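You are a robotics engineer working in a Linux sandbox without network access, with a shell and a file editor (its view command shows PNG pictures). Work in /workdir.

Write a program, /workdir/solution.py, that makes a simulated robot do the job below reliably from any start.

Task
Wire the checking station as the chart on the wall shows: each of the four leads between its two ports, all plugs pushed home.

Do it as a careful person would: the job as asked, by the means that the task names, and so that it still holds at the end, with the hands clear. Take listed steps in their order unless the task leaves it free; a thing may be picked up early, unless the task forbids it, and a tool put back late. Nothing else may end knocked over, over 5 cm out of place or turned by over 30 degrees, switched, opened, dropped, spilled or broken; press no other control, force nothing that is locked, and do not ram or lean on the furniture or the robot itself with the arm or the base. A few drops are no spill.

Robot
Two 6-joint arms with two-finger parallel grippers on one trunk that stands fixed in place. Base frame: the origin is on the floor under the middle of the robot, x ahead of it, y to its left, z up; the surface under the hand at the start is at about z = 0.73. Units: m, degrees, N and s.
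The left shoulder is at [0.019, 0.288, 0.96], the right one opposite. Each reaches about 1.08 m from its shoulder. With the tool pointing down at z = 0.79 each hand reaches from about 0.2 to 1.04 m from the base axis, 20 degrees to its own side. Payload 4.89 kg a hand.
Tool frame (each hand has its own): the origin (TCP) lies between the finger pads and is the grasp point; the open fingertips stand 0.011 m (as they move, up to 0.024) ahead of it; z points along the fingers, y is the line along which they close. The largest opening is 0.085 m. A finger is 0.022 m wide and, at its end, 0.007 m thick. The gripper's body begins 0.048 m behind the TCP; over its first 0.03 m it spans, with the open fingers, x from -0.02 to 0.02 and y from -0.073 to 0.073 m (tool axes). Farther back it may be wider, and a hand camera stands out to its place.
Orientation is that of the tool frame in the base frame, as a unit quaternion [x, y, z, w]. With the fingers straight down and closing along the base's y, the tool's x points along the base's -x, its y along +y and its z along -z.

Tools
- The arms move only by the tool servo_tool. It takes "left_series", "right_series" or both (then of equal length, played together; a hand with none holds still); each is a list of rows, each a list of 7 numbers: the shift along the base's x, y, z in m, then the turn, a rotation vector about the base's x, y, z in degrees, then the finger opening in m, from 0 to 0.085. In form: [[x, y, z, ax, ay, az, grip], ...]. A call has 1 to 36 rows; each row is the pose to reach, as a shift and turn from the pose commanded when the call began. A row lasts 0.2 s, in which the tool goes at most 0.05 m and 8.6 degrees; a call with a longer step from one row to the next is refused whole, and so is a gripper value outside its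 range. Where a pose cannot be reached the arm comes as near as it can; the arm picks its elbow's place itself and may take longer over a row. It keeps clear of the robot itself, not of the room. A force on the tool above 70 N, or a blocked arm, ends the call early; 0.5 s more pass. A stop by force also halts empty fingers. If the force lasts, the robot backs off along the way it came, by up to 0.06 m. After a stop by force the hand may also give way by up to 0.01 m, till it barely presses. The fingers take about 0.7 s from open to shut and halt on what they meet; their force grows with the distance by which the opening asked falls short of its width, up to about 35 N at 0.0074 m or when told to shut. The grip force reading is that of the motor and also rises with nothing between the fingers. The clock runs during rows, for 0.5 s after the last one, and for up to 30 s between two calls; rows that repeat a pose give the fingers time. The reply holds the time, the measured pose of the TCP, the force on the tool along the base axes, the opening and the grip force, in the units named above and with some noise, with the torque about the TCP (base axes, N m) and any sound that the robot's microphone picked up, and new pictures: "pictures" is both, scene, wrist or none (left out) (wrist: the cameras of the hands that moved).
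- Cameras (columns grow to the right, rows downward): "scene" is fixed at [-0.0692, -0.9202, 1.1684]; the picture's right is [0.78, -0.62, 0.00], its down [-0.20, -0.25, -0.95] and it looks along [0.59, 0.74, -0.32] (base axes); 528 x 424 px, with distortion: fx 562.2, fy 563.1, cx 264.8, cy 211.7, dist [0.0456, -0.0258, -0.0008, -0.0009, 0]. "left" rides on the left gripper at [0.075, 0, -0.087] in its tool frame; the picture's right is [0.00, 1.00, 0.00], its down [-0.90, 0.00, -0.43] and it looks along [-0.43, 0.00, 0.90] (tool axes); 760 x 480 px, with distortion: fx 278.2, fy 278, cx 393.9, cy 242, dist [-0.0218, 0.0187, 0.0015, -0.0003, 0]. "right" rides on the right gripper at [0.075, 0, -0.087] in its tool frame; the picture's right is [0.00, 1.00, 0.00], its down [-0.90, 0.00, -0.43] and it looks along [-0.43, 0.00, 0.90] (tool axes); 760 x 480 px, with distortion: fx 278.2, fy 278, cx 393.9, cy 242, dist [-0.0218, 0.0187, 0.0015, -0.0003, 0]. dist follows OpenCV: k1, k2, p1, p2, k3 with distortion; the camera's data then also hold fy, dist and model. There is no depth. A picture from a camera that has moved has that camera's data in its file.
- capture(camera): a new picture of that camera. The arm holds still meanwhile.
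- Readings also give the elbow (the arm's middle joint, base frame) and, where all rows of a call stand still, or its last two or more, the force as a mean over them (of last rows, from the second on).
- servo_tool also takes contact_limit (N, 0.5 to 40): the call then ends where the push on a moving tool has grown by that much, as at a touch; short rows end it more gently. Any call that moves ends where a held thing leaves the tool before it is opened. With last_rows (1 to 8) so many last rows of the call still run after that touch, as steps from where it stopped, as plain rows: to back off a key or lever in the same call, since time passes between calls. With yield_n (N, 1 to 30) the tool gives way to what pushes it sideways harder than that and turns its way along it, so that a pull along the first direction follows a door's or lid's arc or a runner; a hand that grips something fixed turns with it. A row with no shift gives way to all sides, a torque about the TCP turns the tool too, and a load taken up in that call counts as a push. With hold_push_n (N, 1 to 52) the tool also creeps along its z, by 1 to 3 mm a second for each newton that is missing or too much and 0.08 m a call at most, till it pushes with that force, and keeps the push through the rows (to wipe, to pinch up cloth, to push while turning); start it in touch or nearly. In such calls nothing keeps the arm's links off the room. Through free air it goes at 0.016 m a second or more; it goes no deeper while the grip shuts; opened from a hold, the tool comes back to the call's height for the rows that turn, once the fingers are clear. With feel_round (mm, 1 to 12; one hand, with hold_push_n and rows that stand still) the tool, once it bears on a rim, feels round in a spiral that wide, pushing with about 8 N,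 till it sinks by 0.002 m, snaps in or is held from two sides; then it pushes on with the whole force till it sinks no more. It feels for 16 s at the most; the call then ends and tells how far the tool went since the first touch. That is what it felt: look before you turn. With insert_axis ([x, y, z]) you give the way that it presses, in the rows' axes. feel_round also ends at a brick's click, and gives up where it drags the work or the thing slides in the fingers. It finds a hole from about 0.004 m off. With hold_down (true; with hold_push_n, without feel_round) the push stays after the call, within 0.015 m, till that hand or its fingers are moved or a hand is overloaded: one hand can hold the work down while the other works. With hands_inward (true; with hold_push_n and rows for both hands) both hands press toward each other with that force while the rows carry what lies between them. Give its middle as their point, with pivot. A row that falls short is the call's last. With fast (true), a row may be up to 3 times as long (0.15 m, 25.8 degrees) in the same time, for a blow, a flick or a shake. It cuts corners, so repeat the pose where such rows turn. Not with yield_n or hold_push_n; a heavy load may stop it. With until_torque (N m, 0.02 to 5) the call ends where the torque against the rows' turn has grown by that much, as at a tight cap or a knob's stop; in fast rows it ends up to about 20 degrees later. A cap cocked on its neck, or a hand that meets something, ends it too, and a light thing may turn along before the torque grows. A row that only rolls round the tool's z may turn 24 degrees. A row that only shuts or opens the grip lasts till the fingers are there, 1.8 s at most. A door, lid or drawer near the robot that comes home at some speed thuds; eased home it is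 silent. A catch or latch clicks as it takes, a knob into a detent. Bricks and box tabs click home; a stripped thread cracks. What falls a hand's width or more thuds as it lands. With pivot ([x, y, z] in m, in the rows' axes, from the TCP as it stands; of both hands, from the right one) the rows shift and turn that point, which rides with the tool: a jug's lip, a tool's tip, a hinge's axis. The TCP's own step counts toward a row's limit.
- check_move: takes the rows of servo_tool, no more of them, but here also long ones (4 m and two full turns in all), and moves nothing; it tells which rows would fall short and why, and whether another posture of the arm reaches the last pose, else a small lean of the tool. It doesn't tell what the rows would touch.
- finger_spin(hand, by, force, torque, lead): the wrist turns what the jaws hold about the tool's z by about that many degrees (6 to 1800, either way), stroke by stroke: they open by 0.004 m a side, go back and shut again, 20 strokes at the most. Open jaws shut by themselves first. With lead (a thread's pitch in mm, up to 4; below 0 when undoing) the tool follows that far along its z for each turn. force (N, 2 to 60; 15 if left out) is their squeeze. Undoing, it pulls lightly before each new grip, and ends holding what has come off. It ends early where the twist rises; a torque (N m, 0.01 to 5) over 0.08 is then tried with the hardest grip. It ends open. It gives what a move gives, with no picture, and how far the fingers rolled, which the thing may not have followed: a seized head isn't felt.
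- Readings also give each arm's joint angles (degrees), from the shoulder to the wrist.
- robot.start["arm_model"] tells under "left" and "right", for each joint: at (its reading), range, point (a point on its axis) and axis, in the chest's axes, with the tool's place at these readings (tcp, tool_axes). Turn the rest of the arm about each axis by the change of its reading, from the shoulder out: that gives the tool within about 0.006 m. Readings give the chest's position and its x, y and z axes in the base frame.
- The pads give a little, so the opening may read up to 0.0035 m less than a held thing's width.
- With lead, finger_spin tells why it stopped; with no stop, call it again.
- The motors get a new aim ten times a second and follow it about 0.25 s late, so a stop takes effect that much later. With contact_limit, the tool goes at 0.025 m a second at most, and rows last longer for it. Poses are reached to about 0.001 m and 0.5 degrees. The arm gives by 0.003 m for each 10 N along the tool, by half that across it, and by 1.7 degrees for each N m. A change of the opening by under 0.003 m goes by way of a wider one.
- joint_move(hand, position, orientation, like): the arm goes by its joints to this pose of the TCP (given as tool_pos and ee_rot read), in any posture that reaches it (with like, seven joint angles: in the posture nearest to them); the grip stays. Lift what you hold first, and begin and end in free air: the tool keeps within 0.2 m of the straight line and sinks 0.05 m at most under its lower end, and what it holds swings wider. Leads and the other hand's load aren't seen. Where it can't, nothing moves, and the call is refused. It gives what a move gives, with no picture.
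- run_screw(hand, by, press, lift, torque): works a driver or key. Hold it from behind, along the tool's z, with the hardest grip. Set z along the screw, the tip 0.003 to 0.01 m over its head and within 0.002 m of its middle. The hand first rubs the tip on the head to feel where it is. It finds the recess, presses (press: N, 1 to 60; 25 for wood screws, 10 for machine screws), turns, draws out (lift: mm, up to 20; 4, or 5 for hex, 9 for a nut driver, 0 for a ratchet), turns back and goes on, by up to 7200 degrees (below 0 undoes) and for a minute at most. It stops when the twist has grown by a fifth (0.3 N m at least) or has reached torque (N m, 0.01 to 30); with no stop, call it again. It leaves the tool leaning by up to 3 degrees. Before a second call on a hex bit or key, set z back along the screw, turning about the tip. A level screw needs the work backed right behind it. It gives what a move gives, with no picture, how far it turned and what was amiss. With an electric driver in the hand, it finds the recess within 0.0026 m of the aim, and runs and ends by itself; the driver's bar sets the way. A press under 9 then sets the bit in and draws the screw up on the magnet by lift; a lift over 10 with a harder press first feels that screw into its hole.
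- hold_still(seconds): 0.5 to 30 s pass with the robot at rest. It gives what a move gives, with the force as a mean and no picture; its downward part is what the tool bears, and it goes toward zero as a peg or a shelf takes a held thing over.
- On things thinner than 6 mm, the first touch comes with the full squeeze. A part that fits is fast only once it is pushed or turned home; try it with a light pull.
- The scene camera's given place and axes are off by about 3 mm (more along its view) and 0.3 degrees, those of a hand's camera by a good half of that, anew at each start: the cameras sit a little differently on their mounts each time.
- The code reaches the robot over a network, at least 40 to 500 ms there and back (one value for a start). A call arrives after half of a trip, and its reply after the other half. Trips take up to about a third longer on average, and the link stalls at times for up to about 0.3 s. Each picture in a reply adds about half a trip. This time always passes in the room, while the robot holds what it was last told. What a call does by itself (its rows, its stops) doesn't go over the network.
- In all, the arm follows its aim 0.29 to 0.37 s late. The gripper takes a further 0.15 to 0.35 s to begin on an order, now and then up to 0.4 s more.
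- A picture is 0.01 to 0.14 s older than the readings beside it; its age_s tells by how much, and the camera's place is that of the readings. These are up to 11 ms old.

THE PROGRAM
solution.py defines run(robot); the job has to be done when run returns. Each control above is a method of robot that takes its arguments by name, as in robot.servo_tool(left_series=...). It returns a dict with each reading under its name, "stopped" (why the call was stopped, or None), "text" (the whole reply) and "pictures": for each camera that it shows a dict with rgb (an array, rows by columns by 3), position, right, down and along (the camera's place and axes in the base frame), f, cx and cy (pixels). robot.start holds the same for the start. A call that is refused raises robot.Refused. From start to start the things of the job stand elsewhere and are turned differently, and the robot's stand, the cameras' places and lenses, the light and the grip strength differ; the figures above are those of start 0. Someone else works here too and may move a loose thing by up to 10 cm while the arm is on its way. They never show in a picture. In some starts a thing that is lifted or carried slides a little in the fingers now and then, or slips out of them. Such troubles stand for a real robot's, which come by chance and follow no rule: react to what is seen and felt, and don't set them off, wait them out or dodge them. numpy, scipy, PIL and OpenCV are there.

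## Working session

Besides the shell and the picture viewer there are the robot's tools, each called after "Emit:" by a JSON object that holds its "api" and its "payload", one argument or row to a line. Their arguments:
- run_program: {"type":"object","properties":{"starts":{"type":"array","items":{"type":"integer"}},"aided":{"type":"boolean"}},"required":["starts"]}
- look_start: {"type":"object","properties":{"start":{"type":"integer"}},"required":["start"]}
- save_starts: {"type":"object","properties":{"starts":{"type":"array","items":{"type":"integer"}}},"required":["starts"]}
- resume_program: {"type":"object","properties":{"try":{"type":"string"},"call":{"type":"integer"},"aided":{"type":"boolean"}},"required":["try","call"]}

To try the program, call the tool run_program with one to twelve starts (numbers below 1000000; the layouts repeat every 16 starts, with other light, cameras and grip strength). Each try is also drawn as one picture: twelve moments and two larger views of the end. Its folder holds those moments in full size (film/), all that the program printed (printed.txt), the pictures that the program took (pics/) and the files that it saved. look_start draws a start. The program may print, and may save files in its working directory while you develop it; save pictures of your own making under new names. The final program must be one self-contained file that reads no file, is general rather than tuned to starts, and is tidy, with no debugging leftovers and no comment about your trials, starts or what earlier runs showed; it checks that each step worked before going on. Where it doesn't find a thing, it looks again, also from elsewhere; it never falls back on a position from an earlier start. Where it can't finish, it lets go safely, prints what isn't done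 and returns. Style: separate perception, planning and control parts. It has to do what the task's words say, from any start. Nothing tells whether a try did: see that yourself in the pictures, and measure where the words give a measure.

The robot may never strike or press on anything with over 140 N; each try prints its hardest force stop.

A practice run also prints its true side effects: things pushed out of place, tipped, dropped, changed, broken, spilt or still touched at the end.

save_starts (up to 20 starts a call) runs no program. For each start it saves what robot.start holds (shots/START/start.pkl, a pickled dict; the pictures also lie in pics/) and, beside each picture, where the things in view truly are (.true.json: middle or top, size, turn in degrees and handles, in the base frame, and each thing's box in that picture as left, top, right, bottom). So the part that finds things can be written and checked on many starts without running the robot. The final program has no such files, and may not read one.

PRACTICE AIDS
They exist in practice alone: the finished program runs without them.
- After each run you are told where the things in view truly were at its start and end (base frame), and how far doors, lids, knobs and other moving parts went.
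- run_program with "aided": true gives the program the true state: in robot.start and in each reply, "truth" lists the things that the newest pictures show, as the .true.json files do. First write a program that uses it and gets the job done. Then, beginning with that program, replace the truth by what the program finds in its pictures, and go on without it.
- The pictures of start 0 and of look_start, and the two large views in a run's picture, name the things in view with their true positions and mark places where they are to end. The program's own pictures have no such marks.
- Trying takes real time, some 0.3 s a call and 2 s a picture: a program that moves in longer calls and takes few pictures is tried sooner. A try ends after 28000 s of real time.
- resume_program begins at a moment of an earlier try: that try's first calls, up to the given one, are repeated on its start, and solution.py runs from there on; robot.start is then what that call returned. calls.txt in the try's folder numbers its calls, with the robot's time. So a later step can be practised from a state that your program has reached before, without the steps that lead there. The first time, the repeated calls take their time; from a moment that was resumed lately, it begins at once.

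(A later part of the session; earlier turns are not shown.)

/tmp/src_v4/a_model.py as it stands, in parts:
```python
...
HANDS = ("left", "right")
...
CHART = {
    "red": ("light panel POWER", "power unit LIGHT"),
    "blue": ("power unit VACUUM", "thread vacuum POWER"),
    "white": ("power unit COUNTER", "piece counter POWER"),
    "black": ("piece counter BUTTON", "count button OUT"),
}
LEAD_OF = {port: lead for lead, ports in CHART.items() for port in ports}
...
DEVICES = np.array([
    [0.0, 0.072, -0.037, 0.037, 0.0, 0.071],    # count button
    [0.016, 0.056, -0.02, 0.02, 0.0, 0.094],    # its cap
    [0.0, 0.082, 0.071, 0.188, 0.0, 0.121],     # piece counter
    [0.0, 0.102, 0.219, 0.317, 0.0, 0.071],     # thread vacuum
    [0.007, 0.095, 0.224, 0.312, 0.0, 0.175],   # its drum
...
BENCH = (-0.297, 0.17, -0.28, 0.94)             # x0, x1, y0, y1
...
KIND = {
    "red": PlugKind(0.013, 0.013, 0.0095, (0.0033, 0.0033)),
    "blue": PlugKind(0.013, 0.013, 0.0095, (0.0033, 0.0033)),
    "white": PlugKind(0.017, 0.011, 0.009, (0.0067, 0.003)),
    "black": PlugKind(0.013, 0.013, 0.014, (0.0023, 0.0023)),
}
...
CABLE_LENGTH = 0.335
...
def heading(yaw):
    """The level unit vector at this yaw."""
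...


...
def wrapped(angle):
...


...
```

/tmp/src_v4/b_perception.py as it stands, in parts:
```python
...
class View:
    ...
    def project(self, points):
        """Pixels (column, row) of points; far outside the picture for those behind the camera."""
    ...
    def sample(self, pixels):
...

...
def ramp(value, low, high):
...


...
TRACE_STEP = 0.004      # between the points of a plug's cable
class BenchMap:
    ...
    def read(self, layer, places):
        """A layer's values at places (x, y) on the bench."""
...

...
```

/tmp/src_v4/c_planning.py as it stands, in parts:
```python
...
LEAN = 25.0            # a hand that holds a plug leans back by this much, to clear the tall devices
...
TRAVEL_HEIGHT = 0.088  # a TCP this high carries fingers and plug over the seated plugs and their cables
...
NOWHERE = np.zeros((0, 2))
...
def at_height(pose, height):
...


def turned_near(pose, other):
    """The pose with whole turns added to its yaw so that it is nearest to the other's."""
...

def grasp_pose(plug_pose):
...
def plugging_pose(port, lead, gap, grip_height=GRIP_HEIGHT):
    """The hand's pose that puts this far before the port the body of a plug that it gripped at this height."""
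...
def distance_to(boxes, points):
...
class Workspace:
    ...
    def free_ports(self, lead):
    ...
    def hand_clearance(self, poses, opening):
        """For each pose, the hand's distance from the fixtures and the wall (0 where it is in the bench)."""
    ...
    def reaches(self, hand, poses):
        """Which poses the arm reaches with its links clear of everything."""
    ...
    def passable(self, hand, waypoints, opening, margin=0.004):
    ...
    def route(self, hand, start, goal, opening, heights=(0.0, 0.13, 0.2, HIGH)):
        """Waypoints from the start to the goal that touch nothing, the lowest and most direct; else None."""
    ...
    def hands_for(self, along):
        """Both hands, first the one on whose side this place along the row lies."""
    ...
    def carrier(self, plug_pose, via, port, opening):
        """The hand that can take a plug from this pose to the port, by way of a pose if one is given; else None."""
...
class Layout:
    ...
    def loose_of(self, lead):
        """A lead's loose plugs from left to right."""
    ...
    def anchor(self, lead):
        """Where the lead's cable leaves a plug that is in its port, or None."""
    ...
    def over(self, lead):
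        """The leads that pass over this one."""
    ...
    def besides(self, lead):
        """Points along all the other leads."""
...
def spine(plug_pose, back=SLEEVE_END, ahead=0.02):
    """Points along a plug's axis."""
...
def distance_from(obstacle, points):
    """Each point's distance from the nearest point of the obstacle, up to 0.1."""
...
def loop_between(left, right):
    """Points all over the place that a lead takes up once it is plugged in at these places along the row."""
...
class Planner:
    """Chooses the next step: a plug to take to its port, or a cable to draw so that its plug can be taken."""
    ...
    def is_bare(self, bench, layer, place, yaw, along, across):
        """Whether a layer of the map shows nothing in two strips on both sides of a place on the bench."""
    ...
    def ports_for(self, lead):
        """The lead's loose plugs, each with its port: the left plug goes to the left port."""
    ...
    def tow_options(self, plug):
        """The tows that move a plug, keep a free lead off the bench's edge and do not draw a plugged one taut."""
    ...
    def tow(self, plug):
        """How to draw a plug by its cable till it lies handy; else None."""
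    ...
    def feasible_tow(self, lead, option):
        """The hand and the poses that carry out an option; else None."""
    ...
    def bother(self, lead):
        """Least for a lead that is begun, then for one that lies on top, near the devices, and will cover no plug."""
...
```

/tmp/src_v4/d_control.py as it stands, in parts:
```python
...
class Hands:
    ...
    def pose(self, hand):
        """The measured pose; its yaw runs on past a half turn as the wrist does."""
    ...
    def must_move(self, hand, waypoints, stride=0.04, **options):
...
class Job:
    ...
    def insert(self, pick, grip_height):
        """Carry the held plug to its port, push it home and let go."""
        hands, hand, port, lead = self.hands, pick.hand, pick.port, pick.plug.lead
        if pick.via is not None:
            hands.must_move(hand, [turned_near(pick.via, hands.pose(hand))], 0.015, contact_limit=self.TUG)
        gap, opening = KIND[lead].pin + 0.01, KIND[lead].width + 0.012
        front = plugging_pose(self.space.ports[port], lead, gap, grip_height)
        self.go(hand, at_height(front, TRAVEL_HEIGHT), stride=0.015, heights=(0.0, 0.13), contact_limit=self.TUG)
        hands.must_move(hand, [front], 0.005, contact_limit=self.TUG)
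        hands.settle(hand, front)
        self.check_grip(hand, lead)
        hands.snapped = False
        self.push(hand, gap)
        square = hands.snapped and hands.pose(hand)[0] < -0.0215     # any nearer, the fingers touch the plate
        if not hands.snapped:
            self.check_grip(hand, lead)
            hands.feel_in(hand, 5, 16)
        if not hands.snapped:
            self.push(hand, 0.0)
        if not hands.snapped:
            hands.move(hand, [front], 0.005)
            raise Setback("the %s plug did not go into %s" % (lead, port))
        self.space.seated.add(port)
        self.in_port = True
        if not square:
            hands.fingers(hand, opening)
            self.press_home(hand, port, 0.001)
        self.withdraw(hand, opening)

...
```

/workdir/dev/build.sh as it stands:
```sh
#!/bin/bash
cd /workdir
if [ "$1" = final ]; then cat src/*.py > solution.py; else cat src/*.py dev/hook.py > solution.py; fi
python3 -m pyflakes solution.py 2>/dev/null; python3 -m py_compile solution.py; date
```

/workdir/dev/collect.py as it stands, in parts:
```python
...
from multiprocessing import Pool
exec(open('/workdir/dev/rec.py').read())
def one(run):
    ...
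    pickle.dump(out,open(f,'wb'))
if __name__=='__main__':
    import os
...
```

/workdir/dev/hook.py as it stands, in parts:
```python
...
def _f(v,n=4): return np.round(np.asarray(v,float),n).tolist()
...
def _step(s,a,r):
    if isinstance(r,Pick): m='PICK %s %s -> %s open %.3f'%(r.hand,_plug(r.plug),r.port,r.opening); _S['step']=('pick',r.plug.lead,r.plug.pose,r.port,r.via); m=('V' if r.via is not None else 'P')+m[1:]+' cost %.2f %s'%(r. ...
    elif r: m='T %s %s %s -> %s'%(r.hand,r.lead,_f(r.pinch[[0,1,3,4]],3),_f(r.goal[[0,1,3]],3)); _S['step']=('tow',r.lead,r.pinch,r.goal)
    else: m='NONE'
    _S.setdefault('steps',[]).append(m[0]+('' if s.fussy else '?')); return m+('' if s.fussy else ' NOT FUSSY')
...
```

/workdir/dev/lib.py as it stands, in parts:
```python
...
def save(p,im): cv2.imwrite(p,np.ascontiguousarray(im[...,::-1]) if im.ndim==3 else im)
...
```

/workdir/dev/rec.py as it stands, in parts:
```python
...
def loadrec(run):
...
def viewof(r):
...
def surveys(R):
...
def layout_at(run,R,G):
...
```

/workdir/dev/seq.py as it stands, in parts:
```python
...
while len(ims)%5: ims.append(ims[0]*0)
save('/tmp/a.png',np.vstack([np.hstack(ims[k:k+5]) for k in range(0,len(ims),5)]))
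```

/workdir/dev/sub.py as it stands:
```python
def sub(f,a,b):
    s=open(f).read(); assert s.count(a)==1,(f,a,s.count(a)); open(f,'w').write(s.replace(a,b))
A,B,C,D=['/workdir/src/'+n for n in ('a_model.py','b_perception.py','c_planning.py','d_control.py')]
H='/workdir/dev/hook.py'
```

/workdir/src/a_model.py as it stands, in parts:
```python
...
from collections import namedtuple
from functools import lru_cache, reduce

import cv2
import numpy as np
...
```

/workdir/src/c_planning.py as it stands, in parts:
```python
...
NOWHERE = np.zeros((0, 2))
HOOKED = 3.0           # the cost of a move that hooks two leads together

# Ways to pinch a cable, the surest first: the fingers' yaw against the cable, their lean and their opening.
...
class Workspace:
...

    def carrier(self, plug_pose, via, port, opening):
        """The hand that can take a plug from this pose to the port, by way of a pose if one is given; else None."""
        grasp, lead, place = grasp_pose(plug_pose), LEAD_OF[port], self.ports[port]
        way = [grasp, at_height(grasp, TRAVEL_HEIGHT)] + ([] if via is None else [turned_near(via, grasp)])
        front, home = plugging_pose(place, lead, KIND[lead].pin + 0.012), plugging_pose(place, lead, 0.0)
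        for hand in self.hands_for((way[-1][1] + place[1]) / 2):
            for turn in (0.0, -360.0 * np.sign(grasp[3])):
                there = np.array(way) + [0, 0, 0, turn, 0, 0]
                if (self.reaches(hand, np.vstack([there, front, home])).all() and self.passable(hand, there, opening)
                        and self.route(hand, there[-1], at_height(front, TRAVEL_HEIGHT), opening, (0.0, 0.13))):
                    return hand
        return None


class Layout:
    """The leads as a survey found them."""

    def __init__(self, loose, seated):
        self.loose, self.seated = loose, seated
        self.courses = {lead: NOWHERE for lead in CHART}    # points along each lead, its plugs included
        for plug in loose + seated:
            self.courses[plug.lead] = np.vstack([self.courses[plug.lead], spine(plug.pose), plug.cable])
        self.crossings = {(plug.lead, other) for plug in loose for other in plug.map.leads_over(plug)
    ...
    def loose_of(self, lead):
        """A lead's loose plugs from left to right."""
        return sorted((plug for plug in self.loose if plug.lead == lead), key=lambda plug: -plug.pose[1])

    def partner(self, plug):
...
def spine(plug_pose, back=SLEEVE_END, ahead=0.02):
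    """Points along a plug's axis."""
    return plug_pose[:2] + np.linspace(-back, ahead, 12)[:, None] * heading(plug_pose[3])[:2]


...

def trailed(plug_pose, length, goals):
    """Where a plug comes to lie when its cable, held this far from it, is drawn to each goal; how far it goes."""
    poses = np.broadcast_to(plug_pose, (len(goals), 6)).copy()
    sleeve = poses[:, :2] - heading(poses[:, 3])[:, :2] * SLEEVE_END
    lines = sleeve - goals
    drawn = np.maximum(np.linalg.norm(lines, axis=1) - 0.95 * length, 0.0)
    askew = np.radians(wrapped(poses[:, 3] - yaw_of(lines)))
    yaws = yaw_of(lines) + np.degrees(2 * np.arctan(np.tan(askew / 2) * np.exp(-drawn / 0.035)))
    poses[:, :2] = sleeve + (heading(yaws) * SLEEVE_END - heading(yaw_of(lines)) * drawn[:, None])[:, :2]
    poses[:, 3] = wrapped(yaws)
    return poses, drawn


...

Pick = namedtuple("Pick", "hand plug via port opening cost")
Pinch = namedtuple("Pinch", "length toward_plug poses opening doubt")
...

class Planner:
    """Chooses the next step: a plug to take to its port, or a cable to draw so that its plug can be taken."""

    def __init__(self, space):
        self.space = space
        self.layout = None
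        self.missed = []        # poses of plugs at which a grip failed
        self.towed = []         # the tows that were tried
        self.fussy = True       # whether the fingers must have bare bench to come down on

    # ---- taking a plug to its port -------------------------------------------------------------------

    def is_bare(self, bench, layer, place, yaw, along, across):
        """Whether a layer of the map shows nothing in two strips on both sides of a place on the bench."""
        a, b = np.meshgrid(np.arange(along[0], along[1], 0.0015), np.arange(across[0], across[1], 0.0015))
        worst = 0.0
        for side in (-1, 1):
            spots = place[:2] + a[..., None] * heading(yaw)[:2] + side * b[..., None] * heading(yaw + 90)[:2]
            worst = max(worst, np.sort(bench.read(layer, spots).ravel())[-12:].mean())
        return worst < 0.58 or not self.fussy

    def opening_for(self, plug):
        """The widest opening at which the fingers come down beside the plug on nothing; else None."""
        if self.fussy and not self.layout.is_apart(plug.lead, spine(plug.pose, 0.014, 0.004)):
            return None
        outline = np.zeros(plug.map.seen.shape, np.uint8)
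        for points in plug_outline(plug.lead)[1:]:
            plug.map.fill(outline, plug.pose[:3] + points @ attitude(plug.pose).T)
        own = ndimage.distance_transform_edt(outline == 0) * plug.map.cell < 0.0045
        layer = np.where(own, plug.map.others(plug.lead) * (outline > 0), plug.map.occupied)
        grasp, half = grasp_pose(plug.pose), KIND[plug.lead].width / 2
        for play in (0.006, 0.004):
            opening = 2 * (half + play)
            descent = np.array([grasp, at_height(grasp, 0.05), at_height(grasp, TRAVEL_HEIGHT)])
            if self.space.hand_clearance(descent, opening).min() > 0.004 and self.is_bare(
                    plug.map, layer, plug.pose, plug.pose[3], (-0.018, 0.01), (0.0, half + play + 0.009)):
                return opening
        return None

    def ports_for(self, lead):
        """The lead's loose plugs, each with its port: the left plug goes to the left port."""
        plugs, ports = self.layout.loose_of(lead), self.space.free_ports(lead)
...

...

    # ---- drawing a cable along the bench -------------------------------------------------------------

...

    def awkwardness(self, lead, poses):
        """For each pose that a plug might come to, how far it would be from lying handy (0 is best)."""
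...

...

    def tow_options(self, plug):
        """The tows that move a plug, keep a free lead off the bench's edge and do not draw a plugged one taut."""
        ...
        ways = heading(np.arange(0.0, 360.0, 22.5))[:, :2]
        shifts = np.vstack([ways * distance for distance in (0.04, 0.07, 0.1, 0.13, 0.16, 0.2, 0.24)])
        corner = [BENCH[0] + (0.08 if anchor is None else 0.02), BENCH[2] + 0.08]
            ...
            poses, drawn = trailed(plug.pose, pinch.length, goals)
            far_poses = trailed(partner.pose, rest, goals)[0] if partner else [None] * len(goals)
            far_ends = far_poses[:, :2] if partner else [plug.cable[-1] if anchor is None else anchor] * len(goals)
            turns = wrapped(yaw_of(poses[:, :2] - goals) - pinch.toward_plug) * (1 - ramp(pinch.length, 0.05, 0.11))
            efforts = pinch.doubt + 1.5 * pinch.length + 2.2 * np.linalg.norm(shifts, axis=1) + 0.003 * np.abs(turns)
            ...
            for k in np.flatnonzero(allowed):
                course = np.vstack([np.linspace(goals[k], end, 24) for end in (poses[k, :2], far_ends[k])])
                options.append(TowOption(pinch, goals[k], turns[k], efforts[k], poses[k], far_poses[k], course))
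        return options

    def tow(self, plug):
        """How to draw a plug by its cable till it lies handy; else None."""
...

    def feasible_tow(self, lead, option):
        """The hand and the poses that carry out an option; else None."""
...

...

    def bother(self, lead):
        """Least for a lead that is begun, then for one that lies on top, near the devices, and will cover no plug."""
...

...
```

```bash
cd /workdir; cat > /tmp/e.py <<'E'
exec(open('dev/sub.py').read())
s=open(C).read()
s=s.replace("""HOOKED = 3.0           # the cost of a move that hooks two leads together
""","""
# A lead that hangs from the hand is laid out along this arc: the TCP's distance from the free plug, and its height.
LAYING_ARC = ((0.063, 0.44), (0.07, 0.365), (0.16, 0.32), (0.24, 0.245))
""")
a=s.index("    def carrier(self, plug_pose, via, port, opening):"); b=s.index("class Layout:")
s=s[:a]+'''    def carrier(self, plug_pose, way, port, opening):
        """The hand that can take a plug from this pose along a way (which may be empty) to the port; else None."""
        grasp, lead, place = grasp_pose(plug_pose), LEAD_OF[port], self.ports[port]
        front, home = plugging_pose(place, lead, KIND[lead].pin + 0.012), plugging_pose(place, lead, 0.0)
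        for hand in self.hands_for((grasp[1] + place[1]) / 2):
            for turn in (0.0, -360.0 * np.sign(grasp[3])):
                lift = np.array([grasp, at_height(grasp, TRAVEL_HEIGHT), *way[:1]]) + [0, 0, 0, turn, 0, 0]
                there = np.vstack([lift, *way[1:]])
                if (self.reaches(hand, np.vstack([there, front, home])).all() and self.passable(hand, there, opening)
                        and self.route(hand, there[-1], at_height(front, TRAVEL_HEIGHT), opening, (0.0, 0.13))):
                    return hand
        return None


'''+s[b:]
s=s.replace('''        """A lead's loose plugs from left to right."""
        return sorted((plug for plug in self.loose if plug.lead == lead), key=lambda plug: -plug.pose[1])
''','''        return [plug for plug in self.loose if plug.lead == lead]
''')
s=s.replace('''    """Points along a plug's axis."""
    return plug_pose[:2] + np.linspace(-back, ahead, 12)[:, None] * heading(plug_pose[3])[:2]
''','''    """Points along the axis of a plug, or of each of several."""
    plug_pose = plug_pose[..., None, :]
    return plug_pose[..., :2] + np.linspace(-back, ahead, 12)[:, None] * heading(plug_pose[..., 3])[..., :2]
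''')
s=s.replace('''def trailed(plug_pose''','''def nearness(obstacle, shapes, touching, clear):
    """For each shape, given by its points: 1 if it is touching the obstacle, down to 0 if it is clear of it."""
    return 1.0 - ramp(distance_from(obstacle, shapes).min(axis=-1), touching, clear)


def trailed(plug_pose''')
a=s.index("Pick = namedtuple("); b=s.index("class Planner:")
s=s[:a]+'''def laying(port, yaw):
    """Where the free plug comes to lie when a hanging lead is laid out at this yaw toward a port; the hand's way."""
    spot = np.array([-0.11, port[1], 0.0]) - heading(yaw) * 0.275
    way = [np.array([*(spot + heading(yaw) * far)[:2], height, yaw, LEAN, 0.0]) for far, height in LAYING_ARC]
    way.append(np.array([-0.08, port[1], 0.12, yaw / 2, LEAN, 0.0]))
    return np.array([*spot, wrapped(yaw + 180.0), 0.0, 0.0]), way


Landing = namedtuple("Landing", "port pose way awkwardness")
Pick = namedtuple("Pick", "hand plug way port opening")
Pinch = namedtuple("Pinch", "length toward_plug poses opening doubt")
TowOption = namedtuple("TowOption", "pinch goal turn effort pose course")
Tow = namedtuple("Tow", "hand lead pinch goal opening")


'''+s[b:]
s=s.replace('''    """Chooses the next step: a plug to take to its port, or a cable to draw so that its plug can be taken."""
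''','''    """Chooses the next step: a plug to take to a port, or a cable to draw so that its plug can be taken.

    A lead that is dragged or pushed about catches on the others and curls. So it is lifted clear by its first
    plug and laid out afresh toward the port, with its second plug on a free spot from which that is taken next.
    """
''')
s=s.replace('''        self.layout = None
        self.missed''','''        self.layout = None
        self.landings = {lead: self.landings_for(lead) for lead in CHART}
        self.missed''')
s=s.replace('''    # ---- taking a plug to its port -------------------------------------------------------------------

''','''    # ---- taking a plug to a port ---------------------------------------------------------------------

    def awkwardness(self, poses):
        """For each pose of a plug, how much the devices and the bench's edge hinder taking it (0 is best)."""
        grasps = np.array([grasp_pose(pose) for pose in poses])
        reached = np.any([self.space.reaches(hand, grasps) for hand in HANDS], axis=0)
        tips = poses[:, :3] + heading(poses[:, 3]) * 0.03
        return (1.0 - ramp(self.space.hand_clearance(grasps, 0.025), 0.002, 0.02)
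                + 0.5 - 0.5 * ramp(distance_to(DEVICES, tips), 0.0, 0.04)
                + 2.0 * ramp(BENCH[0] - poses[:, 0], -0.085, -0.01) + 1.0 * ~reached)

    def landings_for(self, lead):
        """The ways to lay a lead out toward either port, with its free plug on the side of the other port."""
        ways = [(port, *laying(self.space.ports[port], side * yaw))
                for port, side in zip(CHART[lead], (1, -1)) for yaw in np.arange(55.0, 101.0, 5.0)]
        costs = self.awkwardness(np.array([pose for _, pose, _ in ways]))
        return [Landing(*way, cost + 0.002 * abs(abs(way[1][3]) - 105.0)) for way, cost in zip(ways, costs)]

    def landing_costs(self, lead, obstacle):
        poses = np.array([landing.pose for landing in self.landings[lead]])
        return (nearness(obstacle, spine(poses), 0.015, 0.06) + 0.15 * nearness(obstacle, spine(poses, 0.25), 0.0, 0.03)
                + [landing.awkwardness for landing in self.landings[lead]])

''')
a=s.index("    def ports_for(self, lead):"); b=s.index("    # ---- drawing a cable")
s=s[:a]+'''    def lifted(self, plug):
        """The hand's pose with the lead hanging from it: peeled off the bench, or drawn out from under others."""
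        top, partner = at_height(grasp_pose(plug.pose), LAYING_ARC[0][1]), self.layout.partner(plug)
        if partner:
            top[:2] += (partner.pose - plug.pose)[:2] * (-0.3 if self.layout.over(plug.lead) else 0.75)
        top[:2] = np.clip(top[:2], [-0.2, BENCH[2] + 0.1], [-0.12, BENCH[3] - 0.1])
        return top

    def misses(self, plug):
        return sum(np.linalg.norm(old[:2] - plug.pose[:2]) < 0.012 for old in self.missed)

    def pick(self, lead):
        """The best way to take one of the lead's plugs to a port; else None."""
        plugs = [plug for plug in self.layout.loose_of(lead)
                 if plug.quality > 0 and plug.pose[0] > BENCH[0] and (self.misses(plug) < 2 or not self.fussy)]
        others, ports = self.layout.besides(lead), self.space.free_ports(lead)
        ranked = [self.landings[lead][k] for k in np.argsort(self.landing_costs(lead, others))[:6]]
        for plug in sorted(plugs, key=lambda plug: self.misses(plug) + self.awkwardness(plug.pose[None])[0]
                           + nearness(others, spine(plug.pose), 0.01, 0.05)):
            opening = self.opening_for(plug)
            ways = [([self.lifted(plug), *landing.way], landing.port) for landing in ranked if len(ports) == 2]
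            for way, port in ways or [([], ports[0])]:
                hand = opening and self.space.carrier(plug.pose, way, port, opening)
                if hand:
                    return Pick(hand, plug, way, port, opening)
        return None

'''+s[b:]
a=s.index("    def awkwardness(self, lead, poses):"); b=s.index("    def tow_options(self, plug):")
s=s[:a]+s[b:]
s=s.replace("for distance in (0.04, 0.07, 0.1, 0.13, 0.16, 0.2, 0.24)])","for distance in (0.04, 0.06, 0.08, 0.1, 0.13, 0.16, 0.2)])")
s=s.replace('''            far_poses = trailed(partner.pose, rest, goals)[0] if partner else [None] * len(goals)
            far_ends = far_poses[:, :2] if partner else [plug.cable[-1] if anchor is None else anchor] * len(goals)
''','')
s=s.replace('''                course = np.vstack([np.linspace(goals[k], end, 24) for end in (poses[k, :2], far_ends[k])])
                options.append(TowOption(pinch, goals[k], turns[k], efforts[k], poses[k], far_poses[k], course))
''','''                course = np.linspace(goals[k], poses[k, :2], 24)
                options.append(TowOption(pinch, goals[k], turns[k], efforts[k], poses[k], course))
''')
a=s.index("    def tow(self, plug):"); b=s.index("    def feasible_tow(")
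s=s[:a]+'''    def tow(self, lead):
        """How to draw one of the lead's plugs by its cable till it lies handy; else None."""
        options = [option for plug in self.layout.loose_of(lead) for option in self.tow_options(plug)]
        if not options:
            return None
        others, poses = self.layout.besides(lead), np.array([option.pose for option in options])
        costs = (self.awkwardness(poses) + nearness(others, spine(poses), 0.012, 0.04)
                 + 0.3 * nearness(others, np.array([option.course for option in options]), 0.0, 0.025)
                 + [option.effort for option in options])
        return next(filter(None, (self.feasible_tow(lead, options[k]) for k in np.argsort(costs)[:60])), None)

'''+s[b:]
a=s.index("    def bother(self, lead):")
s=s[:a]+'''    def trouble(self, lead, cornered, later):
        """How hard a lead would be to wire while the later ones still lie about and all the rest are wired."""
        layout, course = self.layout, self.layout.courses[lead][:, None]
        lying = np.vstack([NOWHERE, *(layout.courses[other] for other in later)])
        loops = np.vstack([NOWHERE, *(loop_between(*(self.space.ports[port][1] for port in CHART[other]))
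                                      for other in CHART if other != lead and other not in later)])
        bodies = spine(np.array([plug.pose for plug in layout.loose_of(lead)]), 0.014, 0.004)
        blocked = min(1.0, (cornered + nearness(lying, bodies, 0.014, 0.022) + nearness(loops, bodies, 0.02, 0.04)).min())
        covered, crowded = nearness(loops, course, 0.0, 0.03).mean(), nearness(lying, course, 0.01, 0.05).mean()
        return (blocked * (1.0 + 2.0 * covered + crowded) + 0.3 * covered + 0.6 * len(set(layout.over(lead)) & set(later))
                + self.landing_costs(lead, np.vstack([lying, loops])).min())

    def order(self):
        """The leads that are begun, then the others in the order that promises the least trouble."""
        leads = [lead for lead in CHART if self.layout.loose_of(lead)]
        begun = [lead for lead in leads if self.layout.anchor(lead) is not None]
        cornered = {lead: np.array([plug.quality == 0 or self.misses(plug) >= 2 or not self.has_room(plug, 0.004)
                                    for plug in self.layout.loose_of(lead)]) for lead in leads}
        trouble = lru_cache(lambda lead, later: self.trouble(lead, cornered[lead], later))
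        return begun + list(min(permutations(lead for lead in leads if lead not in begun), key=lambda order: sum(
            trouble(lead, frozenset(order[k + 1:])) for k, lead in enumerate(order))))

    def next_step(self, layout):
        """A Pick or a Tow, or None. Only if nothing else helps, the fingers may come down close to other things."""
        self.layout = layout
        leads = self.order()
        for last_resort in (False, True):
            for lead in leads:
                self.fussy = not last_resort and sum(old.lead == lead for old in self.towed) < 3
                step = self.pick(lead) or self.tow(lead)
                if step:
                    return step
        return None
'''
s=s.replace('''    def opening_for(self, plug):
''','''    def has_room(self, plug, play):
        """Whether the hand clears the fixtures as it comes down on the plug with this play on either side."""
        grasp = grasp_pose(plug.pose)
        descent = np.array([grasp, at_height(grasp, 0.05), at_height(grasp, TRAVEL_HEIGHT)])
        return self.space.hand_clearance(descent, KIND[plug.lead].width + 2 * play).min() > 0.004

    def opening_for(self, plug):
''')
a=s.index("        grasp, half = grasp_pose(plug.pose), KIND[plug.lead].width / 2"); b=s.index("    def lifted(self, plug):")
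s=s[:a]+'''        for play in (0.006, 0.004):
            half = KIND[plug.lead].width / 2 + play
            if self.has_room(plug, play) and self.is_bare(plug.map, layer, plug.pose, plug.pose[3], (-0.018, 0.01),
                                                          (0.0, half + 0.009)):
                return 2 * half
        return None

'''+s[b:]
open(C,'w').write(s)
sub(A,"from functools import lru_cache, reduce\n","from functools import lru_cache, reduce\nfrom itertools import permutations\n")
sub(D,'''        if pick.via is not None:
            hands.must_move(hand, [turned_near(pick.via, hands.pose(hand))], 0.015, contact_limit=self.TUG)
''','''        if pick.way:
            way = [turned_near(pick.way[0], hands.pose(hand)), *pick.way[1:]]
            hands.must_move(hand, way, 0.02, contact_limit=self.TUG)
''')
sub(H,'''r.port,r.via); m=('V' if r.via is not None else 'P')+m[1:]+' cost %.2f %s'%(r.cost,'' if r.via is None else _f(r.via[[0,1,3]],2))''','''r.port,r.way[1] if r.way else None); m=('L' if r.way else 'P')+m[1:]+' cost 0 %s over %s'%(_f(r.way[1][[0,1,3]],2) if r.way else '',s.layout.over(r.plug.lead))''')
E
python3 /tmp/e.py; dev/build.sh; cat > dev/plan.py <<'E'
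# dev/plan.py cols run:survey ... : what the present planner would do
import sys
from multiprocessing import Pool
exec(open('/workdir/dev/rec.py').read())
def one(a):
    run,g=a.split(':'); R=loadrec(run); G=surveys(R)[int(g)]; space,L=layout_at(run,R,G); t=time.time(); P=Planner(space); st=P.next_step(L); t=time.time()-t
    c=.0024; x,y=np.meshgrid(np.arange(.06,-.33,-c),np.arange(.88,-.22,-c),indexing='ij'); im=np.zeros(x.shape+(3,),np.uint8)
    for i in G[:2]:
        v=viewof(R[i]); raw=v.sample(v.project(np.stack([x,y,x*0+.003],-1))).clip(0,255).astype(np.uint8)
        m=(y>.345)==(R[i]['hand']=='left'); im[m]=raw[m]
    px=lambda p:(int((.88-p[1])/c),int((.06-p[0])/c))
    for p in L.loose:
        if not P.has_room(p,.004): cv2.drawMarker(im,px(p.pose),(255,255,0),cv2.MARKER_TILTED_CROSS,7)
    if isinstance(st,Tow):
        cv2.arrowedLine(im,px(st.pinch),px(st.goal),(255,0,255),1,tipLength=.1)
        p=max(L.loose_of(st.lead),key=lambda e:len(e.cable)); k=np.linalg.norm(p.cable-st.pinch[:2],axis=1).argmin()*TRACE_STEP
        for q,l in ((p,k),(L.partner(p),CABLE_LENGTH-k)):
            if q: cv2.line(im,px(st.goal),px(trailed(q.pose,l,st.goal[None,:2])[0][0]),(0,255,255),1)
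    elif st:
        cv2.circle(im,px(st.plug.pose),10,(0,255,0),1)
        if st.way:
            cv2.arrowedLine(im,px(st.plug.pose),px(st.way[0]),(0,255,0),1,tipLength=.1); q=st.way[1]; cv2.line(im,px(q[:3]-.08*heading(q[3])),px(q[:3]-.04*heading(q[3])),(0,255,255),2); cv2.line(im,px(q),px(st.way[-1]),(0,255,255),1)
    cv2.putText(im,'%s %.1fs %s | %s %s'%(a[9:],t,' '.join(a[:3]+'<'+b[:3] for a,b in L.crossings),' '.join(l[:3] for l in P.order()),('' if P.fussy else '?')+(' l%d o%d'%(st.pinch[4],st.opening*1e3) if isinstance(st,Tow) else '')),(3,im.shape[0]-4),0,.42,(255,255,0),1)
    return im
if __name__=='__main__':
    cols=int(sys.argv[1]); ims=Pool(2).map(one,sys.argv[2:])
    while len(ims)%cols: ims.append(ims[0]*0)
    save('/tmp/a.png',np.vstack([np.hstack(ims[k:k+cols]) for k in range(0,len(ims),cols)]))
E
echo 'for r in 011_start16 011_start1 012_start18 012_start19 012_start20 011_start5 009_start6 011_start7 011_start8 011_start9 011_start10 011_start11 011_start12 011_start13 011_start14 011_start15; do echo $r:0; done' > dev/firsts.sh; export OMP_NUM_THREADS=1; time python3 dev/plan.py 4 $(bash dev/firsts.sh)
```

```text
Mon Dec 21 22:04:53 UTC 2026
real	0m52.322s
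user	1m33.395s
sys	0m4.615s
```

View /tmp/a.png

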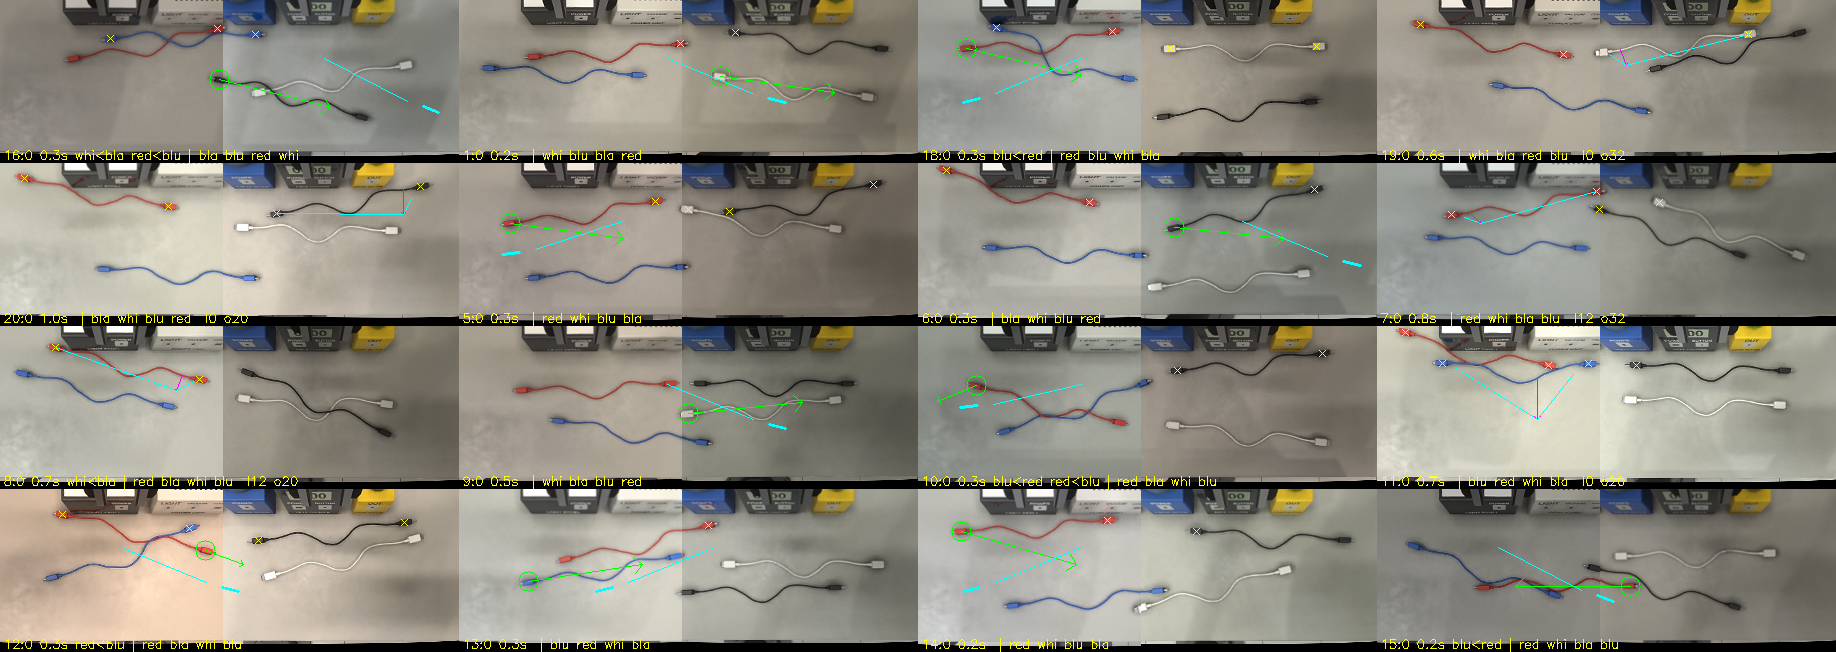

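Emit:
{"api": "run_program", "payload": {
  "starts": [80,82,83,84,87,88,90,91,92,95],
  "aided": true
}}

```text
start 80: the program ran to its end; ended at 676 s after 251 calls; force stops 0; side effects: none; picture: runs/017_start80/film.png
truly, at the start (base frame, m): red lead middle [0.505, 0.103, 0.733]; red lead plug middle [0.474, 0.276, 0.736], turned 11.0 degrees; red lead plug middle [0.544, -0.068, 0.736], turned -169.0 degrees; blue lead middle [0.525, 0.013, 0.734]; blue lead plug middle [0.522, 0.188, 0.736], turned 7.0 degrees; blue lead plug middle [0.531, -0.163, 0.736], turned -178.0 degrees; white lead middle [0.422, -0.347, 0.732]; white lead plug middle [0.394, -0.174, 0.735], turned 11.0 degrees; white lead plug middle [0.459, -0.519, 0.735], turned -169.0 degrees; black lead middle [0.383, -0.245, 0.734]; black lead plug middle [0.423, -0.072, 0.736], turned -14.0 degrees; black lead plug middle [0.334, -0.417, 0.736], turned 166.0 degrees
truly, at the end (base frame, m): red lead middle [0.452, 0.109, 0.75]; red lead plug middle [0.541, 0.059, 0.772], turned -90.0 degrees; red lead plug middle [0.541, 0.16, 0.772], turned -90.0 degrees; blue lead middle [0.451, -0.078, 0.751]; blue lead plug middle [0.541, 0.005, 0.772], turned -90.0 degrees; blue lead plug middle [0.541, -0.16, 0.772], turned -90.0 degrees; white lead middle [0.467, -0.16, 0.757]; white lead plug middle [0.541, -0.272, 0.772], turned -90.0 degrees; white lead plug middle [0.54, -0.049, 0.772], turned -90.0 degrees; black lead middle [0.444, -0.381, 0.752]; black lead plug middle [0.543, -0.328, 0.772], turned -90.0 degrees; black lead plug middle [0.543, -0.43, 0.772], turned -89.0 degrees
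All four leads are plugged in and checked.
LPTLPLPLPh 190MB

start 82: the program ran to its end; ended at 683 s after 235 calls; force stops 0; side effects: none; picture: runs/017_start82/film.png
truly, at the start (base frame, m): red lead middle [0.66, 0.259, 0.734]; red lead plug middle [0.647, 0.433, 0.736], turned 7.0 degrees; red lead plug middle [0.686, 0.085, 0.736], turned -170.0 degrees; blue lead middle [0.622, 0.213, 0.733]; blue lead plug middle [0.695, 0.362, 0.736], turned -14.0 degrees; blue lead plug middle [0.576, 0.051, 0.736], turned 172.0 degrees; white lead middle [0.647, -0.232, 0.732]; white lead plug middle [0.648, -0.056, 0.735], turned 1.0 degrees; white lead plug middle [0.653, -0.407, 0.735], turned -179.0 degrees; black lead middle [0.5, -0.215, 0.733]; black lead plug middle [0.487, -0.037, 0.736], turned 6.0 degrees; black lead plug middle [0.522, -0.391, 0.736], turned -174.0 degrees
truly, at the end (base frame, m): red lead middle [0.602, 0.208, 0.75]; red lead plug middle [0.691, 0.159, 0.772], turned -90.0 degrees; red lead plug middle [0.691, 0.26, 0.772], turned -90.0 degrees; blue lead middle [0.609, 0.022, 0.747]; blue lead plug middle [0.691, -0.06, 0.772], turned -90.0 degrees; blue lead plug middle [0.69, 0.105, 0.771], turned -90.0 degrees; white lead middle [0.612, -0.06, 0.752]; white lead plug middle [0.691, 0.051, 0.772], turned -90.0 degrees; white lead plug middle [0.69, -0.172, 0.772], turned -90.0 degrees; black lead middle [0.603, -0.278, 0.75]; black lead plug middle [0.693, -0.33, 0.772], turned -90.0 degrees; black lead plug middle [0.693, -0.228, 0.772], turned -90.0 degrees
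All four leads are plugged in and checked.
LPLPTLPLfhP 194MB

start 83: the program ran to its end; ended at 755 s after 236 calls; force stops 0; side effects: none; picture: runs/017_start83/film.png
truly, at the start (base frame, m): red lead middle [0.565, 0.276, 0.733]; red lead plug middle [0.606, 0.447, 0.736], turned -12.0 degrees; red lead plug middle [0.533, 0.104, 0.736], turned 168.0 degrees; blue lead middle [0.427, 0.088, 0.733]; blue lead plug middle [0.461, 0.261, 0.736], turned -10.0 degrees; blue lead plug middle [0.401, -0.086, 0.736], turned 170.0 degrees; white lead middle [0.558, -0.168, 0.732]; white lead plug middle [0.54, 0.006, 0.735], turned 7.0 degrees; white lead plug middle [0.583, -0.342, 0.735], turned -173.0 degrees; black lead middle [0.539, -0.291, 0.733]; black lead plug middle [0.501, -0.118, 0.736], turned 14.0 degrees; black lead plug middle [0.586, -0.463, 0.736], turned -166.0 degrees
truly, at the end (base frame, m): red lead middle [0.495, 0.207, 0.751]; red lead plug middle [0.591, 0.26, 0.772], turned -89.0 degrees; red lead plug middle [0.591, 0.159, 0.772], turned -90.0 degrees; blue lead middle [0.509, 0.023, 0.75]; blue lead plug middle [0.591, -0.06, 0.772], turned -90.0 degrees; blue lead plug middle [0.591, 0.105, 0.772], turned -90.0 degrees; white lead middle [0.512, -0.06, 0.752]; white lead plug middle [0.59, 0.051, 0.772], turned -90.0 degrees; white lead plug middle [0.59, -0.172, 0.772], turned -90.0 degrees; black lead middle [0.503, -0.277, 0.75]; black lead plug middle [0.593, -0.33, 0.772], turned -90.0 degrees; black lead plug middle [0.593, -0.228, 0.772], turned -90.0 degrees
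All four leads are plugged in and checked.
TLPTLPLPLP 191MB

start 84: the program ran to its end; ended at 694 s after 229 calls; force stops 0; side effects: none; picture: runs/017_start84/film.png
truly, at the start (base frame, m): red lead middle [0.637, 0.32, 0.733]; red lead plug middle [0.678, 0.492, 0.736], turned -15.0 degrees; red lead plug middle [0.61, 0.146, 0.736], turned 169.0 degrees; blue lead middle [0.447, 0.126, 0.733]; blue lead plug middle [0.461, 0.301, 0.736], turned -3.0 degrees; blue lead plug middle [0.441, -0.05, 0.736], turned 177.0 degrees; white lead middle [0.554, -0.21, 0.732]; white lead plug middle [0.562, -0.035, 0.735], turned -1.0 degrees; white lead plug middle [0.553, -0.386, 0.735], turned 179.0 degrees; black lead middle [0.622, -0.287, 0.733]; black lead plug middle [0.593, -0.112, 0.736], turned 11.0 degrees; black lead plug middle [0.659, -0.462, 0.736], turned -169.0 degrees
truly, at the end (base frame, m): red lead middle [0.552, 0.207, 0.751]; red lead plug middle [0.641, 0.159, 0.772], turned -90.0 degrees; red lead plug middle [0.641, 0.26, 0.772], turned -90.0 degrees; blue lead middle [0.551, 0.022, 0.751]; blue lead plug middle [0.641, 0.105, 0.772], turned -90.0 degrees; blue lead plug middle [0.641, -0.06, 0.772], turned -90.0 degrees; white lead middle [0.562, -0.06, 0.752]; white lead plug middle [0.641, 0.051, 0.772], turned -90.0 degrees; white lead plug middle [0.641, -0.172, 0.772], turned -90.0 degrees; black lead middle [0.553, -0.276, 0.75]; black lead plug middle [0.643, -0.33, 0.772], turned -90.0 degrees; black lead plug middle [0.643, -0.228, 0.772], turned -90.0 degrees
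All four leads are plugged in and checked.
TLPLPLPTLP 192MB

start 87: the program ran to its end; ended at 707 s after 249 calls; force stops 0; side effects: none; picture: runs/017_start87/film.png
truly, at the start (base frame, m): red lead middle [0.613, 0.148, 0.733]; red lead plug middle [0.59, 0.322, 0.736], turned 9.0 degrees; red lead plug middle [0.645, -0.025, 0.736], turned -171.0 degrees; blue lead middle [0.519, 0.192, 0.733]; blue lead plug middle [0.536, 0.367, 0.736], turned -4.0 degrees; blue lead plug middle [0.511, 0.016, 0.736], turned 176.0 degrees; white lead middle [0.554, -0.34, 0.732]; white lead plug middle [0.62, -0.178, 0.735], turned -21.0 degrees; white lead plug middle [0.496, -0.506, 0.735], turned 159.0 degrees; black lead middle [0.546, -0.198, 0.733]; black lead plug middle [0.604, -0.03, 0.736], turned -18.0 degrees; black lead plug middle [0.496, -0.369, 0.736], turned 162.0 degrees
truly, at the end (base frame, m): red lead middle [0.552, 0.158, 0.751]; red lead plug middle [0.641, 0.109, 0.772], turned -90.0 degrees; red lead plug middle [0.641, 0.21, 0.772], turned -90.0 degrees; blue lead middle [0.559, -0.027, 0.747]; blue lead plug middle [0.64, -0.11, 0.771], turned -90.0 degrees; blue lead plug middle [0.641, 0.055, 0.772], turned -90.0 degrees; white lead middle [0.569, -0.11, 0.754]; white lead plug middle [0.641, -0.222, 0.772], turned -90.0 degrees; white lead plug middle [0.64, 0.001, 0.772], turned -90.0 degrees; black lead middle [0.553, -0.327, 0.75]; black lead plug middle [0.643, -0.38, 0.772], turned -90.0 degrees; black lead plug middle [0.643, -0.278, 0.772], turned -90.0 degrees
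All four leads are plugged in and checked.
TLPLPLPLPh 190MB

start 88: the program ran to its end; ended at 666 s after 227 calls; force stops 0; side effects: none; picture: runs/017_start88/film.png
truly, at the start (base frame, m): red lead middle [0.569, 0.245, 0.733]; red lead plug middle [0.61, 0.416, 0.736], turned -12.0 degrees; red lead plug middle [0.536, 0.072, 0.736], turned 168.0 degrees; blue lead middle [0.507, 0.321, 0.733]; blue lead plug middle [0.549, 0.492, 0.736], turned -12.0 degrees; blue lead plug middle [0.473, 0.149, 0.736], turned 168.0 degrees; white lead middle [0.475, -0.207, 0.732]; white lead plug middle [0.491, -0.038, 0.735], turned -8.0 degrees; white lead plug middle [0.479, -0.375, 0.735], turned 173.0 degrees; black lead middle [0.482, -0.208, 0.734]; black lead plug middle [0.553, -0.043, 0.736], turned -20.0 degrees; black lead plug middle [0.409, -0.373, 0.736], turned 155.0 degrees
truly, at the end (base frame, m): red lead middle [0.502, 0.212, 0.75]; red lead plug middle [0.591, 0.159, 0.772], turned -90.0 degrees; red lead plug middle [0.591, 0.26, 0.772], turned -90.0 degrees; blue lead middle [0.501, 0.023, 0.75]; blue lead plug middle [0.591, 0.105, 0.772], turned -90.0 degrees; blue lead plug middle [0.591, -0.06, 0.772], turned -90.0 degrees; white lead middle [0.512, -0.06, 0.752]; white lead plug middle [0.59, 0.051, 0.772], turned -90.0 degrees; white lead plug middle [0.59, -0.172, 0.772], turned -90.0 degrees; black lead middle [0.503, -0.279, 0.75]; black lead plug middle [0.593, -0.33, 0.772], turned -90.0 degrees; black lead plug middle [0.593, -0.228, 0.772], turned -90.0 degrees
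All four leads are plugged in and checked.
TLPLPLPLP 191MB

start 90: the program ran to its end; ended at 740 s after 265 calls; force stops 0; side effects: none; picture: runs/017_start90/film.png
truly, at the start (base frame, m): red lead middle [0.372, 0.195, 0.735]; red lead plug middle [0.422, 0.363, 0.736], turned -15.0 degrees; red lead plug middle [0.335, 0.023, 0.737], turned 167.0 degrees; blue lead middle [0.366, 0.126, 0.734]; blue lead plug middle [0.314, 0.294, 0.736], turned 17.0 degrees; blue lead plug middle [0.428, -0.038, 0.736], turned -160.0 degrees; white lead middle [0.304, -0.288, 0.732]; white lead plug middle [0.328, -0.114, 0.735], turned -7.0 degrees; white lead plug middle [0.287, -0.463, 0.735], turned 173.0 degrees; black lead middle [0.474, -0.296, 0.733]; black lead plug middle [0.458, -0.119, 0.736], turned 7.0 degrees; black lead plug middle [0.499, -0.473, 0.736], turned -173.0 degrees
truly, at the end (base frame, m): red lead middle [0.403, 0.161, 0.75]; red lead plug middle [0.491, 0.109, 0.772], turned -90.0 degrees; red lead plug middle [0.491, 0.21, 0.772], turned -90.0 degrees; blue lead middle [0.451, -0.062, 0.757]; blue lead plug middle [0.491, -0.11, 0.772], turned 90.0 degrees; blue lead plug middle [0.491, 0.055, 0.772], turned 90.0 degrees; white lead middle [0.42, -0.111, 0.751]; white lead plug middle [0.49, -0.222, 0.772], turned -90.0 degrees; black lead middle [0.394, -0.327, 0.751]; black lead plug middle [0.493, -0.278, 0.772], turned -90.0 degrees; black lead plug middle [0.493, -0.38, 0.772], turned -90.0 degrees
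All four leads are plugged in and checked.
LTPTLPLPLPh 190MB

start 91: the program ran to its end; ended at 696 s after 261 calls; force stops 0; side effects: none; picture: runs/017_start91/film.png
truly, at the start (base frame, m): red lead middle [0.547, 0.265, 0.733]; red lead plug middle [0.598, 0.433, 0.736], turned -13.0 degrees; red lead plug middle [0.52, 0.09, 0.736], turned 167.0 degrees; blue lead middle [0.506, 0.17, 0.733]; blue lead plug middle [0.525, 0.346, 0.736], turned 0.0 degrees; blue lead plug middle [0.523, -0.006, 0.736], turned 180.0 degrees; white lead middle [0.429, -0.286, 0.732]; white lead plug middle [0.439, -0.111, 0.735], turned -2.0 degrees; white lead plug middle [0.427, -0.462, 0.735], turned 178.0 degrees; black lead middle [0.511, -0.297, 0.733]; black lead plug middle [0.521, -0.12, 0.736], turned -2.0 degrees; black lead plug middle [0.509, -0.476, 0.736], turned 178.0 degrees
truly, at the end (base frame, m): red lead middle [0.448, 0.164, 0.752]; red lead plug middle [0.541, 0.109, 0.772], turned -90.0 degrees; red lead plug middle [0.541, 0.21, 0.772], turned -90.0 degrees; blue lead middle [0.451, -0.032, 0.751]; blue lead plug middle [0.541, 0.055, 0.772], turned -90.0 degrees; blue lead plug middle [0.541, -0.11, 0.772], turned -90.0 degrees; white lead middle [0.469, -0.11, 0.754]; white lead plug middle [0.54, -0.222, 0.772], turned -90.0 degrees; black lead middle [0.453, -0.328, 0.75]; black lead plug middle [0.543, -0.38, 0.772], turned -90.0 degrees; black lead plug middle [0.543, -0.278, 0.772], turned -90.0 degrees
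All four leads are plugged in and checked.
TTLPhLPTLPLP 192MB

start 92: the program ran to its end; ended at 721 s after 256 calls; force stops 0; side effects: none; picture: runs/017_start92/film.png
truly, at the start (base frame, m): red lead middle [0.61, 0.129, 0.733]; red lead plug middle [0.652, 0.301, 0.736], turned -10.0 degrees; red lead plug middle [0.567, -0.042, 0.736], turned 165.0 degrees; blue lead middle [0.554, 0.156, 0.734]; blue lead plug middle [0.503, 0.324, 0.736], turned 15.0 degrees; blue lead plug middle [0.62, -0.004, 0.737], turned -161.0 degrees; white lead middle [0.548, -0.37, 0.732]; white lead plug middle [0.508, -0.199, 0.735], turned 15.0 degrees; white lead plug middle [0.596, -0.539, 0.735], turned -165.0 degrees; black lead middle [0.609, -0.345, 0.733]; black lead plug middle [0.591, -0.168, 0.736], turned 7.0 degrees; black lead plug middle [0.635, -0.521, 0.736], turned -173.0 degrees
truly, at the end (base frame, m): red lead middle [0.552, 0.11, 0.75]; red lead plug middle [0.641, 0.059, 0.772], turned -89.0 degrees; red lead plug middle [0.641, 0.16, 0.772], turned -90.0 degrees; blue lead middle [0.559, -0.078, 0.749]; blue lead plug middle [0.641, -0.16, 0.772], turned -90.0 degrees; blue lead plug middle [0.641, 0.005, 0.772], turned -89.0 degrees; white lead middle [0.57, -0.161, 0.753]; white lead plug middle [0.641, -0.272, 0.772], turned -90.0 degrees; white lead plug middle [0.641, -0.049, 0.772], turned -90.0 degrees; black lead middle [0.544, -0.378, 0.751]; black lead plug middle [0.643, -0.328, 0.772], turned -90.0 degrees; black lead plug middle [0.643, -0.43, 0.772], turned -90.0 degrees
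All four leads are plugged in and checked.
LPTLPLPLPhh 188MB

start 95: the program ran to its end; ended at 597 s after 212 calls; force stops 0; side effects: none; picture: runs/017_start95/film.png
truly, at the start (base frame, m): red lead middle [0.487, 0.17, 0.734]; red lead plug middle [0.48, 0.346, 0.736], turned 0.0 degrees; red lead plug middle [0.483, -0.006, 0.736], turned -180.0 degrees; blue lead middle [0.517, 0.346, 0.733]; blue lead plug middle [0.578, 0.511, 0.736], turned -19.0 degrees; blue lead plug middle [0.463, 0.179, 0.736], turned 161.0 degrees; white lead middle [0.554, -0.163, 0.732]; white lead plug middle [0.554, 0.012, 0.735], turned 1.0 degrees; white lead plug middle [0.562, -0.339, 0.735], turned -179.0 degrees; black lead middle [0.477, -0.085, 0.733]; black lead plug middle [0.527, 0.085, 0.736], turned -15.0 degrees; black lead plug middle [0.434, -0.258, 0.736], turned 165.0 degrees
truly, at the end (base frame, m): red lead middle [0.554, 0.259, 0.751]; red lead plug middle [0.641, 0.209, 0.772], turned -91.0 degrees; red lead plug middle [0.641, 0.31, 0.772], turned -90.0 degrees; blue lead middle [0.551, 0.073, 0.749]; blue lead plug middle [0.641, 0.155, 0.772], turned -90.0 degrees; blue lead plug middle [0.64, -0.01, 0.771], turned -90.0 degrees; white lead middle [0.569, -0.01, 0.752]; white lead plug middle [0.641, -0.122, 0.772], turned -90.0 degrees; white lead plug middle [0.64, 0.101, 0.771], turned -90.0 degrees; black lead middle [0.553, -0.228, 0.75]; black lead plug middle [0.643, -0.28, 0.772], turned -90.0 degrees; black lead plug middle [0.643, -0.178, 0.772], turned -90.0 degrees
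All four leads are plugged in and checked.
LPLPLPLP 189MB
```

```bash
cd /workdir; cp -r src /tmp/src_v5; cp -r src dev/src_v5; python3 dev/seq.py 017_start90 017_start91 017_start80:0-4 017_start95:0-7
```

```text
(no output)
```

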